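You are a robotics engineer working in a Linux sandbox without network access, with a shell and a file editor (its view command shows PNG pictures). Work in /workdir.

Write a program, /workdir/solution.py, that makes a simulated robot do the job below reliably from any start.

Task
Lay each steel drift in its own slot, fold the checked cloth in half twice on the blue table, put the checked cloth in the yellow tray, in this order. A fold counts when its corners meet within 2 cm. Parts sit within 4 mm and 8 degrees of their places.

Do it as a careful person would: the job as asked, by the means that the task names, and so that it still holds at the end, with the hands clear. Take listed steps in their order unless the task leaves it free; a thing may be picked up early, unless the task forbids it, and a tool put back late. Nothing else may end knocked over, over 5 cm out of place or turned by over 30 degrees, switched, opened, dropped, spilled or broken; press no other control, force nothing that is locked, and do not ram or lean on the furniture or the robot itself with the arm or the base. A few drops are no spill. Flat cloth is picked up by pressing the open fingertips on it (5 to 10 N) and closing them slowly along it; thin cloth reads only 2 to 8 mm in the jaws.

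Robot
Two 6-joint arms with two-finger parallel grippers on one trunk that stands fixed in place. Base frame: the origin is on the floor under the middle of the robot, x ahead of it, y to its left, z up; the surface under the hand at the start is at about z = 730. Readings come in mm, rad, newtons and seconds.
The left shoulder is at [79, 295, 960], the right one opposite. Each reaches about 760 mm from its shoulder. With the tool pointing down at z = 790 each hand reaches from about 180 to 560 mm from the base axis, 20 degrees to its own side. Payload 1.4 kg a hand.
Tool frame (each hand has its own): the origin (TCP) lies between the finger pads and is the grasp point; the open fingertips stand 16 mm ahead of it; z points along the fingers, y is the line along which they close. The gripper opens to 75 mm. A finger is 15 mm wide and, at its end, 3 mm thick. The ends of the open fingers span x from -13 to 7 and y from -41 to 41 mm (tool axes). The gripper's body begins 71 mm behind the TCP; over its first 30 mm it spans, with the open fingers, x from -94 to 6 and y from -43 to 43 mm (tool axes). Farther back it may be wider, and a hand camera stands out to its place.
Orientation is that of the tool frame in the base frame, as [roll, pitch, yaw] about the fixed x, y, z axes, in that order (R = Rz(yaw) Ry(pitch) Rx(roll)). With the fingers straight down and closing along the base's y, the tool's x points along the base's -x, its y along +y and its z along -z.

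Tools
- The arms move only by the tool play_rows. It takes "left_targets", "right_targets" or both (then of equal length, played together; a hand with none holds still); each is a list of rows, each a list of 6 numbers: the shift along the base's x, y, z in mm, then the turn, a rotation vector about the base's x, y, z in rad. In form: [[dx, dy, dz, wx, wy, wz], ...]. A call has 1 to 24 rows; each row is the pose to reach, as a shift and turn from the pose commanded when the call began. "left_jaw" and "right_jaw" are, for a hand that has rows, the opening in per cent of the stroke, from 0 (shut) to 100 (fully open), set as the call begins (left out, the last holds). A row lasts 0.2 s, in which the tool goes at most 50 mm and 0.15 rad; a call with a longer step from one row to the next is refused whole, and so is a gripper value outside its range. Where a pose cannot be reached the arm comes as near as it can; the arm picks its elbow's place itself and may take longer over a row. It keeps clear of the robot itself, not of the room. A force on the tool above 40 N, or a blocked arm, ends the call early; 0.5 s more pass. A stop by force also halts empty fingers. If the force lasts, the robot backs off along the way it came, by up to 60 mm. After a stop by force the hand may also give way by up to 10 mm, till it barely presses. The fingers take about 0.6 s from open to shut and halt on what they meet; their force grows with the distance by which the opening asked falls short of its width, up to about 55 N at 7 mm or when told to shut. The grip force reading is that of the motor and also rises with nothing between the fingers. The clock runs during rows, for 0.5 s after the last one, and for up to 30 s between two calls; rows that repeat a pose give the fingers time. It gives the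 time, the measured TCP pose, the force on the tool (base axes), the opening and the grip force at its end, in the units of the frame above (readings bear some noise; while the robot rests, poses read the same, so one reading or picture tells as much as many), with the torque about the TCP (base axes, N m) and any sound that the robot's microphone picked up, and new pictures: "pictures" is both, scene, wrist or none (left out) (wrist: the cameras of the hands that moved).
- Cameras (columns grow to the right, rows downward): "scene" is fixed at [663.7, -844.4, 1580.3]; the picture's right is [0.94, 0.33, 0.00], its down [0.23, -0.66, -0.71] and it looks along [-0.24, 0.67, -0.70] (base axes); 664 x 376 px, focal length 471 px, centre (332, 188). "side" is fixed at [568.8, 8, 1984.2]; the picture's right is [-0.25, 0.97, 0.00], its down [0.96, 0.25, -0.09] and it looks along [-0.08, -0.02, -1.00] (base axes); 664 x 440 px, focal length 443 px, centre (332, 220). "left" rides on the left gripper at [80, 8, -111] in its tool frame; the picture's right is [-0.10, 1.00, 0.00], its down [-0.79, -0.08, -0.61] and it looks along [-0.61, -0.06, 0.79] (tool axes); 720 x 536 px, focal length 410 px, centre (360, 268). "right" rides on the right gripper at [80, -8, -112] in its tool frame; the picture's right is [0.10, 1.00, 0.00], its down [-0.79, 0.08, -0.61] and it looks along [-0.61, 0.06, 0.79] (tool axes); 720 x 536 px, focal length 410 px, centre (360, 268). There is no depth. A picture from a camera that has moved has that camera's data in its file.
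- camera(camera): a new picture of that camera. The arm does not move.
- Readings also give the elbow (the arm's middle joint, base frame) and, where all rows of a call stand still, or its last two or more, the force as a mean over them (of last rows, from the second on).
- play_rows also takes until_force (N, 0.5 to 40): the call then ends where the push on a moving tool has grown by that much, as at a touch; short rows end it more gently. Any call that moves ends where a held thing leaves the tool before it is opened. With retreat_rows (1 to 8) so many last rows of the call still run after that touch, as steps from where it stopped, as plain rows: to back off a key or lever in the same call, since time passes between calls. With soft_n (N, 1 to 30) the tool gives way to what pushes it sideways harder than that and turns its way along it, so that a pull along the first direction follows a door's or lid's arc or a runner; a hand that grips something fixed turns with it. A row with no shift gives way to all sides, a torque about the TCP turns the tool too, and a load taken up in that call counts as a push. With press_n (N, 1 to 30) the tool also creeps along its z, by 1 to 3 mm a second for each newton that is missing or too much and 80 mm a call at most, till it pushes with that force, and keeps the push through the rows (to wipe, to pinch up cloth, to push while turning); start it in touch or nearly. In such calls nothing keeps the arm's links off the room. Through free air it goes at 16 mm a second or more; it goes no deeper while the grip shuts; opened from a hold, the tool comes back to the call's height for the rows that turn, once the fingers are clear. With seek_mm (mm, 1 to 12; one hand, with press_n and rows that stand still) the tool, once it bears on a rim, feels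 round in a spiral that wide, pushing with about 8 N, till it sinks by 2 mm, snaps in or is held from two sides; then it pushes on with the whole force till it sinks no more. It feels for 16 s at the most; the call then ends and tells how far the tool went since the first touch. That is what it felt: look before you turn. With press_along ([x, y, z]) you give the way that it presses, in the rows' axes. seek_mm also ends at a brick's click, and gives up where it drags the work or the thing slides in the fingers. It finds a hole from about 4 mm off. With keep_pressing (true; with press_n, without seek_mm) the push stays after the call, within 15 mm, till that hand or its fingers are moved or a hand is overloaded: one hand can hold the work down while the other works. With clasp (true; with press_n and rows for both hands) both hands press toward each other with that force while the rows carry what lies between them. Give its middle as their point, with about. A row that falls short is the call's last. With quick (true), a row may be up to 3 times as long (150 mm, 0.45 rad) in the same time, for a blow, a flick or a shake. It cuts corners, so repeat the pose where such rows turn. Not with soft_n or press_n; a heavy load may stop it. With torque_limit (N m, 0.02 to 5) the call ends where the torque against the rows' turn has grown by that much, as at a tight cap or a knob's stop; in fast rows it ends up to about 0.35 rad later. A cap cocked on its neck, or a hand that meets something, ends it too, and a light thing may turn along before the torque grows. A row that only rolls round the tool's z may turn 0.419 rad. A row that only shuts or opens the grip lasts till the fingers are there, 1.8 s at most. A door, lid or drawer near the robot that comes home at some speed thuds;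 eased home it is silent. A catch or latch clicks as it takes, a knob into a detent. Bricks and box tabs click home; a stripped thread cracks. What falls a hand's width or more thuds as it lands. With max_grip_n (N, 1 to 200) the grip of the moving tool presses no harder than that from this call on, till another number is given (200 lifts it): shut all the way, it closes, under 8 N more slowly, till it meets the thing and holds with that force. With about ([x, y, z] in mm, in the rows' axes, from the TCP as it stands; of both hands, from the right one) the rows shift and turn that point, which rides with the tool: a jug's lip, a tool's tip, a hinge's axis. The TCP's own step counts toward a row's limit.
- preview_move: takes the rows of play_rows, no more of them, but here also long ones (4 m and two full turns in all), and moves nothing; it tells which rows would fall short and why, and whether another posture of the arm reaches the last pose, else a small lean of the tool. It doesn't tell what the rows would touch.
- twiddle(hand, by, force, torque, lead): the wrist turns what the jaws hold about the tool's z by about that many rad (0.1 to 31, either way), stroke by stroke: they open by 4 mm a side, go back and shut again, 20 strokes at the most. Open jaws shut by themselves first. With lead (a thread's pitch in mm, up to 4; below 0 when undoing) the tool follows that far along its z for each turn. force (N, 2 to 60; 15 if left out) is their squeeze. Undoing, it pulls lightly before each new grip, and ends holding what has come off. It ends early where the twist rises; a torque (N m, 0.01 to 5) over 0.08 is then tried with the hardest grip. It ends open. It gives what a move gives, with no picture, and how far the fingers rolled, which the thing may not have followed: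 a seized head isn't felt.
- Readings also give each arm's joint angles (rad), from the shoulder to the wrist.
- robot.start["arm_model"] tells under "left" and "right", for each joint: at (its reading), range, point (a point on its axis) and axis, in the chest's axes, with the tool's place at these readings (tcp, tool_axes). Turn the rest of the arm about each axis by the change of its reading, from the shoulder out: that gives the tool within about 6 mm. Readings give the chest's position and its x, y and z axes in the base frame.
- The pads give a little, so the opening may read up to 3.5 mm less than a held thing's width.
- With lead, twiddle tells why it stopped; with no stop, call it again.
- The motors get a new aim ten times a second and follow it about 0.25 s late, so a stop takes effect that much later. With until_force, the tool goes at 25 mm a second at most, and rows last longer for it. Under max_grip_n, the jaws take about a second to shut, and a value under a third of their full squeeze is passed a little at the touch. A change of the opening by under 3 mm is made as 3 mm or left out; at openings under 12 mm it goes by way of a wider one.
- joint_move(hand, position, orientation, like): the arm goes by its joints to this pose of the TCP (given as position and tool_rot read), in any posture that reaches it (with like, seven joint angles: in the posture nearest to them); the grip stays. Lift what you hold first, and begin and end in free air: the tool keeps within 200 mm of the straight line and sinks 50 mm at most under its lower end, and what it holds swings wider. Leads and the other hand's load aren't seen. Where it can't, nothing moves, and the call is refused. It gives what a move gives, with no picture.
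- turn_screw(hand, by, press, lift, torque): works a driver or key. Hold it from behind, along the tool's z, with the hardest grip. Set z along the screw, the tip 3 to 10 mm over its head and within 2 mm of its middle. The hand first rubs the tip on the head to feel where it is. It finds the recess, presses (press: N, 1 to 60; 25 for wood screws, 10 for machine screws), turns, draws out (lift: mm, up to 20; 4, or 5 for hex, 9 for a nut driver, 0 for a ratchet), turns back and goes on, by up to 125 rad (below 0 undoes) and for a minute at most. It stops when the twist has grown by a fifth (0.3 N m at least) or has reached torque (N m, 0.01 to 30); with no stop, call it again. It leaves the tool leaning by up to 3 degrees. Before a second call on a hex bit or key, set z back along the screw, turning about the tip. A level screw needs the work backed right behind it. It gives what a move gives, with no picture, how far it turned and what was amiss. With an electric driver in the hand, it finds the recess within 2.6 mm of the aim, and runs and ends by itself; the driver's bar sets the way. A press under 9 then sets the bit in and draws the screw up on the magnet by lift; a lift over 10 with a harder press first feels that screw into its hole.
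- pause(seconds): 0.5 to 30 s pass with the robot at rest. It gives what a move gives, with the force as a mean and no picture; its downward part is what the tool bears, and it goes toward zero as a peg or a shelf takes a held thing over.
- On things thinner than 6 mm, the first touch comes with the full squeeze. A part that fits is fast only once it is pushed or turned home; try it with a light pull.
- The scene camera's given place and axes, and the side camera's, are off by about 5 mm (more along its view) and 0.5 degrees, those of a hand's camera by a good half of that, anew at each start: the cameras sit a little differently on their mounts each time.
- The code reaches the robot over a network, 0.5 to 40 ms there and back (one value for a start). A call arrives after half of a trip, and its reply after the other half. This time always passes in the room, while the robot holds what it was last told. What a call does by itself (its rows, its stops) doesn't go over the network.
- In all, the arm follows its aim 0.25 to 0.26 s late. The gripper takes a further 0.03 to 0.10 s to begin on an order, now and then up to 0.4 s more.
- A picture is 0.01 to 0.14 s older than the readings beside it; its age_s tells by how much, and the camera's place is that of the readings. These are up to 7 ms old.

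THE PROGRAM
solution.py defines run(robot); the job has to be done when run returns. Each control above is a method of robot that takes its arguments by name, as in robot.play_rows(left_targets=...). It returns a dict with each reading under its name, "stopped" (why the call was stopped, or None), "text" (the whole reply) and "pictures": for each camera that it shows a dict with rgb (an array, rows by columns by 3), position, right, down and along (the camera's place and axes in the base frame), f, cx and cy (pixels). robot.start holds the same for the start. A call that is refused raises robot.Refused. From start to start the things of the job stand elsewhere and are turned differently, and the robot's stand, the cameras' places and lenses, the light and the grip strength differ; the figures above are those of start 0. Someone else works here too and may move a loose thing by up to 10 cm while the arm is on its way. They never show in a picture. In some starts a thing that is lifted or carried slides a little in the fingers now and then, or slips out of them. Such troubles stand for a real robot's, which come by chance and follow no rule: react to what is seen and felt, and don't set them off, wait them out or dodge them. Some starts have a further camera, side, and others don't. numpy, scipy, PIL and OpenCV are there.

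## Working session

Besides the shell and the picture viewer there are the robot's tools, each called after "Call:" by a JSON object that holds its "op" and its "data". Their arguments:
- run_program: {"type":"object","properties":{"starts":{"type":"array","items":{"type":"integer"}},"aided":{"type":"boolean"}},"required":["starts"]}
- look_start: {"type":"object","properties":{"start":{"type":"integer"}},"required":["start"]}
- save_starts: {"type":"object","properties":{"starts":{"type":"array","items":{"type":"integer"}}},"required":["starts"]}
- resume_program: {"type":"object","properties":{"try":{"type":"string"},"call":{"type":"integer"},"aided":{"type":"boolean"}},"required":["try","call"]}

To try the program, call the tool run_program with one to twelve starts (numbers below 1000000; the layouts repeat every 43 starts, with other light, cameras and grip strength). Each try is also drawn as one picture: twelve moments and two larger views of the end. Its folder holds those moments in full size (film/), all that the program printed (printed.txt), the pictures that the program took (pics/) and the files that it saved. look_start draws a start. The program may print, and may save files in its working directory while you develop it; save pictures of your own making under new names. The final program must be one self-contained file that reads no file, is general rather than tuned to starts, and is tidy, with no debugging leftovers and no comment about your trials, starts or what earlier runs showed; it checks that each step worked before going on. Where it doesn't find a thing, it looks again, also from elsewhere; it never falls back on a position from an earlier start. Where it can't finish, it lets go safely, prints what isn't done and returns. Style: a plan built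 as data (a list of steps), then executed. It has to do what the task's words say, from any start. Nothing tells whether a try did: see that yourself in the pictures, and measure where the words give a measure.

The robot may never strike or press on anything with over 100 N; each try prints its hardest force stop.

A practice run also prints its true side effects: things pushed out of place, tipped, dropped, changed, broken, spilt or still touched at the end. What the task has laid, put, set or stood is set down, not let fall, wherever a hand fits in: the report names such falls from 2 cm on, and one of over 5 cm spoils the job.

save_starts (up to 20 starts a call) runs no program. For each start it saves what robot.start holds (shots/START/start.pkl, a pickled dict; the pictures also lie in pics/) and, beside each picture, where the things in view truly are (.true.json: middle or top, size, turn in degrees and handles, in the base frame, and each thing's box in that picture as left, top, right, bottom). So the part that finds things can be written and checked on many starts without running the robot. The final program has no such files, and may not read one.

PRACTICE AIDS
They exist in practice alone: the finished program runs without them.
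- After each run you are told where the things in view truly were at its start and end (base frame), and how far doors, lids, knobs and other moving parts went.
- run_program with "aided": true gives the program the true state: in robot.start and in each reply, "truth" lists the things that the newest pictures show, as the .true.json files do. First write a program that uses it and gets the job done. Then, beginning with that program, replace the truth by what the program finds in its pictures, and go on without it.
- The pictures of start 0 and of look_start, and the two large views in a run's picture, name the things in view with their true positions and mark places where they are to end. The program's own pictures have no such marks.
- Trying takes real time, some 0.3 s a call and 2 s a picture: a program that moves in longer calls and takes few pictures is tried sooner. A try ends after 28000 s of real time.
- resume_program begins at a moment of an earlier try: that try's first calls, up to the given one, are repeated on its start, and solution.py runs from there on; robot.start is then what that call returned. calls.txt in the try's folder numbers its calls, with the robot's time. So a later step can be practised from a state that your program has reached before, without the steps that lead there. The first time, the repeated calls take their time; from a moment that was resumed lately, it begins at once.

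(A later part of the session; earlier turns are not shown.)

View /workdir/dev/m1.png

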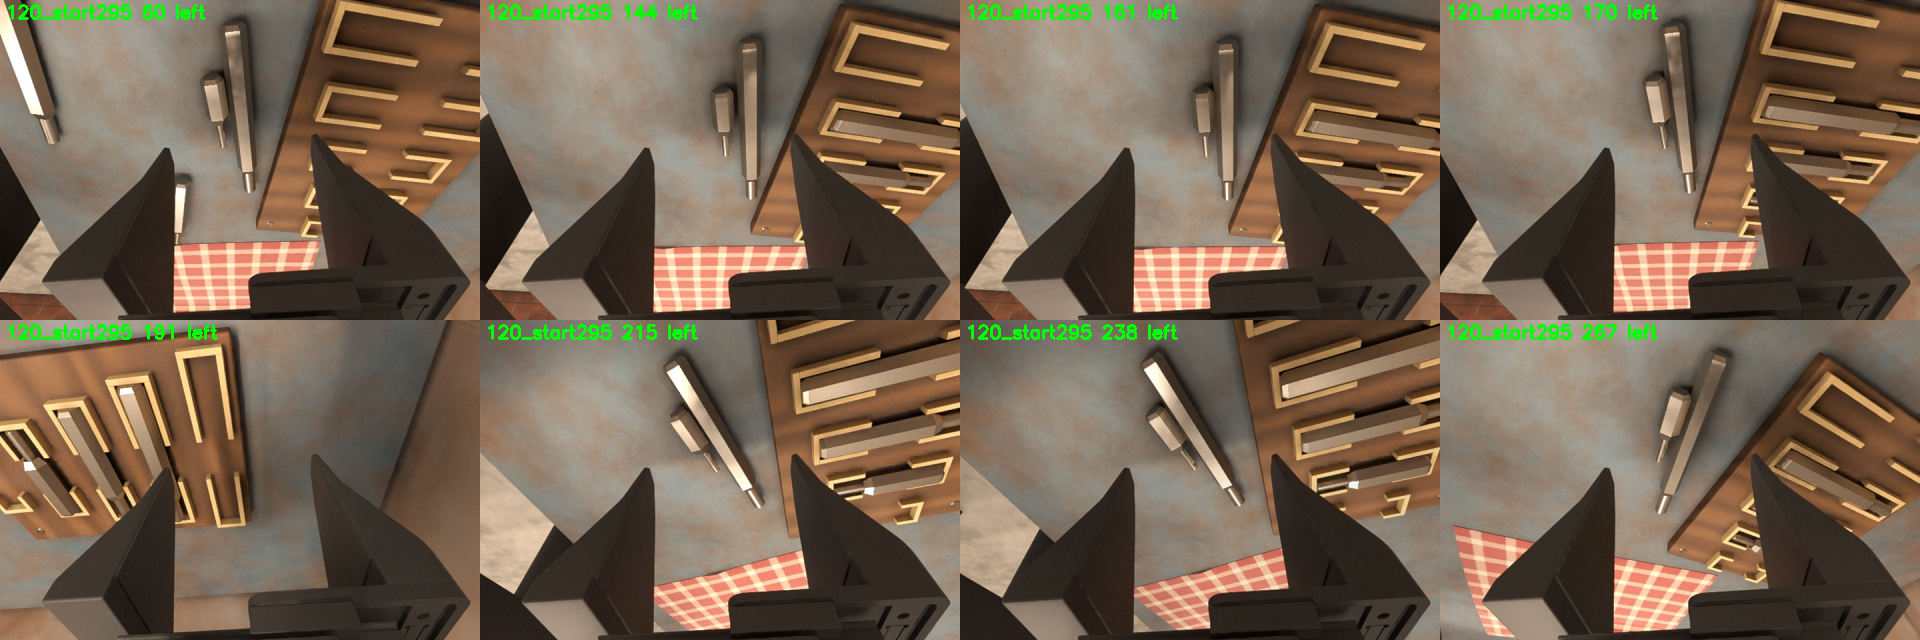

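```bash
cd /workdir && ls && wc -l src/*.py && cat src/55_drifts.py
```

```text
__pycache__
dev
mk.sh
mkfinal.sh
mkfull.sh
pics
runs
shots
solution.py
src
start0
  230 src/10_geom.py
  124 src/20_table.py
  369 src/30_arm.py
   38 src/40_survey.py
  180 src/50_board.py
  362 src/55_drifts.py
  112 src/60_cloth.py
  430 src/65_fold.py
   45 src/90_plan.py
 1890 total


# ---------------------------------------------------------------- handling the drifts

NEAR_FOCUS, MID_FOCUS, FAR_FOCUS = np.array([[-24.0, 0, 94], [-40, 0, 150], [-45, 0, 220]])
CARRY, OVER_BRACKETS = TABLE + 42, SLOT_FLOOR + SLOT_DEPTH + 1.5
BALANCE, CREEP = -5, 4


def dip_of(drift):
    """The slope at which a drift goes into its slot."""
    return 0.01 + 15 / drift.length


def spine(drift, pose, count=7):
    return pose(np.linspace(-0.5, 0.5, count)[:, None] * [drift.length, 0, 0])


def aligned(hand, held, centre, axis):
    """The hand pose nearest to this one that puts the held drift's middle at centre, along the line axis."""
    now = (hand * held).R[:, 0]
    turn = np.cross(now, axis * np.sign(now @ axis))
    R = rot(unit(turn) * np.arcsin(norm(turn))) @ hand.R
    return Pose(centre - R @ held.p, R)


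def without_checks(view):
    """The picture's red alone, in which the cloth looks plain."""
    view = copy.copy(view)
    view.log = view.log[..., [0, 0, 0]]
    return view


class Workbench:
    """The board and the drifts, worked by the left hand."""

    def __init__(self, rig):
        self.rig, self.arm = rig, rig.left
        self.loose, self.laid, self.offered, self.missed = {}, [], set(), []
        self.board = self.cloth = self.taken_afresh = None

    def find_board(self):
        for focus in (MID_FOCUS, FAR_FOCUS, NEAR_FOCUS):
            self.rig.park(*self.rig.arms)
            scene = self.rig.scene()
            self.cloth = cv2.dilate(cloth_mask(self.rig.table, scene).astype(np.uint8), disk(5)) > 0
            board = spot_board(self.rig.table, scene)[1]
            view = self.rig.look_at(self.arm, board.p, focus)
            if view:
                camera, _, contrast = fit_board(view, board, [6, 6, 0.5, 0.001, 0.001, 0.03])
                if contrast > 0.55:
                    board = view.pose * camera.inv() * board
                    self.board = flat_pose(at(board.p, SLOT_FLOOR), board.yaw)
                    return
        raise Trouble("the board with the slots is not to be seen")

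    def slot(self, drift):
        return self.board * flat_pose([0, drift.slot, HEX_FLAT], 0)

    def without_laid(self, view):
        view = copy.copy(view)
        view.hidden = view.hidden.copy()
        for drift in self.laid:
            cover(view, drift, self.slot(drift), view.hidden)
        return view

    def without_board(self, view, solids):
        view = self.without_laid(view)
        for solid in view.project(self.board(solids)):
            fill(view.hidden, solid)
        view.hidden = cv2.dilate(view.hidden, disk(1))
        return view

    def steel(self, view, seen):
        """Whether this is grey steel, rather than an empty slot that feigns a drift's outline."""
        board = self.board([[x, y, 0] for x in (-60, -10, 0, 10, 60) for y in range(-108, 109, 4)])
        body = seen.pose([[x, 0, 3] for x in np.linspace(5, seen.drift.length - 30, 25) - seen.drift.length / 2])
        wood, metal = (sample(warmth(view.log), view.project(points))[view.shows(points)] for points in (board, body))
        return len(wood) < 30 or len(metal) < 5 or np.percentile(wood, 70) - np.median(metal) > 0.22

    def recognise(self, view, bar, length):
        if bar.p[2] < SLOT_FLOOR and sample(np.float32(self.cloth), cell_of(bar.p[None, :2]))[0] > 0:
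            view = without_checks(view)
        seen = identify(self.without_laid(view), bar, length, [drift for drift in DRIFTS if drift not in self.laid])
        return seen if seen and (bar.p[2] < SLOT_FLOOR or self.steel(view, seen)) else None

    def slot_in(self, view, drift, pose, spread):
        """The slot of a drift that is at this pose, where the picture shows it; None if it does not."""
        hidden = cv2.dilate(cover(view, drift, pose, self.without_laid(view).hidden), disk(2))
        camera, _, contrast = fit_board(view, self.board, np.repeat([2.5, 0.008], 3) * spread, hidden)
        return view.pose * camera.inv() * self.slot(drift) if contrast > 0.55 else None

    def survey(self, effort):
        """Look over the left part of the table for loose drifts; with more effort from elsewhere and farther round."""
        rig, table = self.rig, self.rig.table
        corner = np.array([table.near_corner[0], table.far_corner[1]])
        spots = [corner + spot for spot in ((200, -170), (60, -160), (60, -320), (200, -330))]
        spots += [self.board.p[:2] + [0, y] for y in (-70, 70)] * (effort > 0)
        spots += [corner + (x, -480) for x in (220, 80)] * (effort > 1)
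        yaws = np.roll([0.0, -0.6, 0.6], -effort)
        views = [rig.look_at(self.arm, at(spot, TABLE), MID_FOCUS if effort % 2 else FAR_FOCUS, yaws) for spot in spots]
        views = [self.without_laid(view) for view in views if view]
        top = table.holds(PLAN_VIEW, -25) & (PLAN_VIEW[..., :2] < table.far_corner - 18).all(2)
        on_board = (abs(self.board.inv()(PLAN_VIEW)[..., :2]) < BOARD_SIZE / 2 + 25).all(2)
        box = [[[x, y, z] for x in (-87, 87) for y in (-117, 117) for z in (-16, 1)]]
        self.loose = {}
        on_cloth = cv2.dilate(np.uint8(self.cloth), disk(12)) > 0
        bare = [self.without_board(view, box) for view in views]
        zones = [(bare, top & ~self.cloth, TABLE), ([without_checks(view) for view in bare], on_cloth, TABLE + 1),
                 ([self.without_board(view, BRACKET_BLOCKS) for view in views], on_board, SLOT_FLOOR + 4)]
        for pictures, allowed, z in zones:
            for bar, length in spot_bars(pictures, allowed, z + HEX_FLAT, self.missing()):
                if not self.missing():
                    return
                around = bar([[x, y, 0] for x in np.linspace(-length / 2 - 12, length / 2 + 12, 5) for y in (-9, 9)])
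                view = max(views, key=lambda view: view.shows(around).sum() - norm(view.pose.p - bar.p) / 100)
                self.note(self.recognise(view, bar, length))

    def missing(self):
        """The drifts that are neither laid nor seen beyond doubt."""
        return [drift for drift in DRIFTS
                if drift not in self.laid and (drift not in self.loose or self.loose[drift].evidence < drift.length)]

    def note(self, seen):
        """Keep the best sighting of each drift; one counts less where the fingers have found nothing before."""
        if seen:
            evidence = seen.evidence * 0.7 ** sum(norm(seen.pose.p - place) < 15 for place in self.missed)
            if evidence > getattr(self.loose.get(seen.drift), "evidence", 0):
                self.loose[seen.drift] = seen._replace(evidence=evidence)

    def find(self, drift):
        """The drift as a close look shows it just now."""
        for effort in [-1] + [(len(self.missed) // 2 + k) % 4 for k in range(4)]:
            if effort >= 0:
                self.survey(effort)
                dbg('survey', effort, [(d.name, round(s.evidence / d.length, 1)) for d, s in self.loose.items()])
            if drift in self.loose:
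                pose = self.loose.pop(drift).pose
                yaws = sorted(wrap(pose.yaw + np.array([0, np.pi])), key=abs)
                turns = [*np.roll([0, -0.4, 0.4], -max(effort, 0)), 1.2, -1.2]
                view = self.rig.look_at(self.arm, pose.p, NEAR_FOCUS, [yaw + turn for turn in turns for yaw in yaws])
                seen = view and self.recognise(view, flat_pose(pose.p, pose.yaw), drift.length)
                dbg('hover', drift.name, seen and (seen.drift.name, round(seen.contrast, 2), round(seen.evidence / seen.drift.length, 1)))
                if seen and seen.drift is drift:
                    return seen
                self.note(seen)
        raise Trouble(f"the {drift.name} drift is not to be found")

    def slot_tilts(self, drift):
        """Tilts at which the hand may take this drift so as to reach its slot."""
        slot = self.slot(drift)
        return [tilt - dip_of(drift) for tilt in np.arange(0.35, 0.82, 0.05) if self.rig.reaches(
            self.arm, tips_at(slot.p + [6, 0, 20], wrap(slot.yaw, np.pi), tilt), bend=0.75)][:4]

    def grip_point(self, pose, places):
        """Where the fingertips go for a drift at this pose: beside one of these places along it, by choice the one
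        that balances it, and clear of the brackets. None if these bar them all."""
        if pose.p[2] < SLOT_FLOOR:
            point = pose([BALANCE, 0, 0])
            return at(point, max(point[2] - HEX_FLAT, TABLE))
        walls = pose.inv()(self.board(BRACKET_EDGES.reshape(-1, 3)))[:, :2]
        barred, _, along = min(((abs(walls - [along, 0]) < [13, 22]).all(1).any(), abs(along - BALANCE), along)
                               for along in places)
        point = pose([along, 0, 0])
        if not barred:
            return at(point + [CREEP, 0, 0], SLOT_FLOOR)
        return at(point, OVER_BRACKETS) if point[2] > OVER_BRACKETS + 3 else None

    def grasp(self, pose, tilts, skews=(0.0,), places=range(BALANCE - 1, 2)):
        """A hand pose that takes a drift lying at this pose, by choice with its butt toward the camera."""
        point = self.grip_point(pose, places)
        for skew, turn, tilt in itertools.product(skews, (0, np.pi), tilts if point is not None else ()):
            hand = tips_at(point + UP * 6 * abs(np.sin(tilt)), pose.yaw + skew + turn, tilt)
            if self.rig.reaches(self.arm, hand, hand.shifted(UP * 45), slack=9):
                return hand
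        return None

    def room(self, hand):
        """The gap that the lowered fingers leave to the board and to the other drifts."""
        tips = hand([[x, y, TIP[2]] for x in (-12, 0, 12) for y in (-26, -20, 20, 26)])
        gaps = [norm((spine(drift, seen.pose, 25)[:, None] - tips)[..., :2]).min() - HEX_CORNER
                for drift, seen in self.loose.items()]
        if tips[:, 2].min() < SLOT_FLOOR - 3:
            gaps.append((abs(self.board.inv()(tips)[:, :2]) - BOARD_SIZE / 2).max(1).min())
        return min(gaps + [2.5])

    def holds(self):
        return 9 < self.arm.opening < 24

    def pick(self, seen, hand):
        """Take the drift and lift it. Returns its pose in the hand, or None."""
        rig, arm, across = self.rig, self.arm, hand.R[:, 1]
        aside = max(np.arange(-15, 16), key=lambda aside: self.room(hand.shifted(across * aside)) - 0.2 * abs(aside))
        hand = hand.shifted(across * aside)
        dbg('aside', aside)
        rig.travel(arm, hand.shifted(UP * 45), hand.shifted(UP * 22), jaw=40, hold=1)
        rig.settle({arm: hand.shifted(UP * 22)}, 1.5, 2)
        rig.move({arm: [hand.shifted(UP * 5)]}, pace=8)
        rig.press({arm: hand}, -UP * (1.5 if hand(TIP)[2] < OVER_BRACKETS else 0.5))
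        for side in np.array([1, -1]) * (np.sign(aside) or 1):
            if arm.pose.p[2] > hand.p[2] + 6:
                rig.press({arm: hand}, across * side * 5 - UP * 2)
                rig.press({arm: Pose(at(arm.pose.p, hand.p[2]), hand.R)}, -2.5 * UP)
        if arm.pose.p[2] > hand.p[2] + 6:
            return None
        rig.stay([arm], 5, jaw=0, max_grip_n=200)
        if not self.holds():
            return None
        held = arm.pose.inv() * seen.pose
        held = aligned(held, flat_pose([0, 0, 0], 0), held.p * [1, 0, 1], unit(held.R[:, 0] * [1, 0, 1]))
        arm.load = 0.018 * (seen.drift.length - 26)
        hand = Pose(at(arm.pose.p, hand.p[2]), hand.R)
        rig.move({arm: [hand.shifted(UP * max(CARRY + HEX_FLAT - seen.pose.p[2], 22))]}, pace=15)
        return held if self.holds() else None

    def let_go(self):
        arm = self.arm
        arm.load = 0.0
        self.rig.play({arm: [arm.read] * 2})
        self.rig.stay([arm], 4, jaw=max(30, arm.opening + 8))
        self.rig.move({arm: [arm.pose.shifted(UP * np.clip(TABLE + 75 - arm.pose.p[2], 10, 50))]}, pace=12)

    def set_down(self, pose):
        """Carry what is held to where the hand has this pose, and stand it on the table."""
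        self.rig.travel(self.arm, pose.shifted(UP * (CARRY - TABLE)), pace=25)
        if self.holds():
            self.rig.move({self.arm: [pose.shifted(UP * 5)]}, pace=8)
            self.rig.press({self.arm: pose}, -1.5 * UP)

    def turn_round(self, seen):
        """Move a drift that lies awkwardly to a free place where it can be taken for its slot."""
        drift, table = seen.drift, self.rig.table
        hand = self.grasp(seen.pose, (0.2, 0.1, 0.3, 0.0, 0.4, -0.1, 0.5, 0.6, -0.2, -0.3), (0, 0.2, -0.2, 0.45, -0.45),
                          range(7 - drift.length // 2, drift.length // 2 - 29))
        if hand is None:
            raise Trouble(f"the {drift.name} drift is out of reach")
        others = np.vstack([spine(other, s.pose) for other, s in self.loose.items()]
                           + [PLAN_VIEW[self.cloth][::20], self.board(BRACKET_BLOCKS[:, 0])])
        places = [flat_pose([table.near_corner[0] + x, table.far_corner[1] - y, TABLE + HEX_FLAT], yaw)
                  for x in (90, 130, 170) for y in range(130, 380, 40) for yaw in (0, -0.7, 0.7, -1.4, 1.4)]
        tilts = self.slot_tilts(drift)
        for place in sorted(places, key=lambda place: -min(norm(spine(drift, place)[:, None] - others).min(), 70)):
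            turn = place.yaw - heading(-hand.R[:, 0])
            lying = flat_pose(place.p, seen.pose.yaw + turn)
            goal = lying * flat_pose(seen.pose.p, seen.pose.yaw).inv() * hand
            if self.rig.reaches(self.arm, goal, goal.shifted(UP * 45)) and self.grasp(lying, tilts):
                if self.pick(seen, hand):
                    self.set_down(goal)
                    self.loose[drift] = seen._replace(pose=lying)
                return self.let_go()
        raise Trouble(f"there is no room to turn the {drift.name} drift")

    def in_hand(self, view, drift, held, spread):
        """The held drift in this picture: about where it was taken, unless it plainly fits better along its line."""
        taken = self.arm.pose * held

        def fit(along):
            return max((fit_drift(view, drift, taken * Pose([along, 0, 0], rot([roll, 0, 0])),
                                  [3, 0.5, 1.5, 0.1, 0.04, 0.01], spread) for roll in (0, np.pi / 6)),
                       key=lambda seen: seen.evidence)

        fits = [fit(0)]
        if fits[0].contrast < 0.5 and drift is not self.taken_afresh:
            fits += map(fit, np.arange(-drift.length / 2, drift.length / 2, 7))
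            dbg('wide', fits[0].contrast, [(int(taken.inv()(o.pose.p)[0]), round(float(o.contrast), 2)) for o in sorted(fits, key=lambda o: -o.contrast)[:4]])
        return max(fits, key=lambda seen: seen.contrast - 0.15 * (norm(seen.pose.p - taken.p) > 10))

    def insert(self, drift, held):
        """Carry the held drift to its slot, dip its near end in and draw it to the slot's end."""
        rig, arm, slot = self.rig, self.arm, self.slot(drift)
        hand = flat_pose([0, 0, 0], wrap(slot.yaw, np.pi) - heading(-arm.pose.R[:, 0])) * arm.pose
        ahead, dip = np.sign(slot.R[0, 0]), dip_of(drift)

        def goal(along, lift):
            sloped = aligned(hand, held, slot([ahead * along, 0, 0]), slot.R @ [ahead * np.cos(dip), 0, np.sin(dip)])
            tip = (sloped * held)([drift.length / 2, 0, 0])[2] - drift.pin
            lowest = min((sloped * held)(drift_corners(drift))[..., 2].min(), tip)
            return sloped.shifted(UP * (slot.p[2] - HEX_FLAT + lift - lowest))

        above = goal(6, CARRY - SLOT_FLOOR - 3)
        if not rig.reaches(arm, above, goal(5, 0), bend=0.4):
            return False
        rig.travel(arm, above, pace=25, hold=2)
        for spread in (1, 2, 3):
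            if not self.holds():
                return False
            view = rig.snap(arm)
            seen = self.in_hand(view, drift, held, spread)
            found = self.slot_in(view, drift, seen.pose, spread)
            dbg('ins', drift.name, seen.contrast, bool(found), (arm.pose * held).step_to(seen.pose) * DEG)
            if seen.contrast > 0.42 and norm(seen.pose.p - (arm.pose * held).p) > 10:
                self.taken_afresh = drift
                return False
            slot = found or slot
            if found and seen.contrast > 0.42:
                held = arm.pose.inv() * seen.pose
                break
        self.taken_afresh = None
        if not rig.reaches(arm, goal(5, 10), goal(5, 0), bend=0.35):
            return False
        rig.move({arm: [goal(5, 10), goal(5, 0)]}, pace=5, hold=1)
        self.offered.add(drift)
        for along, pull, weight in ((4, 0, 2), (-1.4, 4, 1.5), (-1.4, 5.5, 0.5), (-1.4, 8, 1)):
            if self.holds():
                rig.press({arm: goal(along, 0)}, slot.R @ [-ahead * pull, 0, -weight], rows=3)
        return True

    def seated(self, drift):
        """Whether the drift lies flat in its slot: plainly so in a look along it, or else in one from the side."""
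        if drift in self.laid:
            self.laid.remove(drift)
        best = None
        for yaws, least, lead in (((0, -0.4, 0.4), 0.62, 0.025), ((1.1, -1.1, 0.8, -0.8, 0.5, -0.5, 0), 0.5, 0.05)):
            view = self.rig.look_at(self.arm, self.slot(drift).p, NEAR_FOCUS, yaws)
            slot = view and self.slot_in(view, drift, self.slot(drift), 1.5)
            if not slot:
                continue
            fits = [fit_drift(view, drift, slot * flat_pose([0, 0, 0], turn) * pose,
                              [3.5 if pose.p.any() else 1.5, 1, 0.02, 0.002, 0.0002, 0.015], above=slot.p[2] - 1)
                    for pose in resting_poses(drift) for turn in (0, np.pi)]
            flat, likeliest = (max(some, key=lambda seen: seen.contrast) for some in (fits[:2], fits))
            dbg('seated', drift.name, flat.contrast, likeliest.contrast, slot.inv()(flat.pose.p), heading(-self.arm.pose.R[:, 0]))
            if not best and not self.steel(view, likeliest):
                return False
            best = best or likeliest
            if flat.contrast > max(least, likeliest.contrast - lead) and norm(flat.pose.p - slot.p) < 3.2:
                self.laid.append(drift)
                return True
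        if best and best.contrast > 0.5:
            self.loose[drift] = best
        return False

    def attempt(self, drift, insist):
        """One try at getting a drift into its slot. False if it lies awkwardly and may be left for later."""
        seen = self.find(drift)
        hand = self.grasp(seen.pose, self.slot_tilts(drift))
        if hand is None:
            (self.turn_round if insist else self.note)(seen)
            return insist
        held = self.pick(seen, hand)
        dbg('picked', bool(held), self.arm.opening)
        if not held:
            self.missed.append(seen.pose.p)
        elif not self.insert(drift, held) and self.holds():
            self.set_down(hand)
        self.let_go()
        return True

    def lay(self, drift, insist):
        trouble, self.missed = Trouble(f"the {drift.name} drift will not go into its slot"), []
        for tries_left in range(8 if insist else 2, -1, -1):
            if drift in self.offered and self.seated(drift):
                return
            try:
                if not tries_left or not self.attempt(drift, insist):
                    break
            except Trouble as error:
                trouble = error
                dbg('trouble', error)
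                self.rig.put_down(self.arm)
        if insist:
            raise trouble
```

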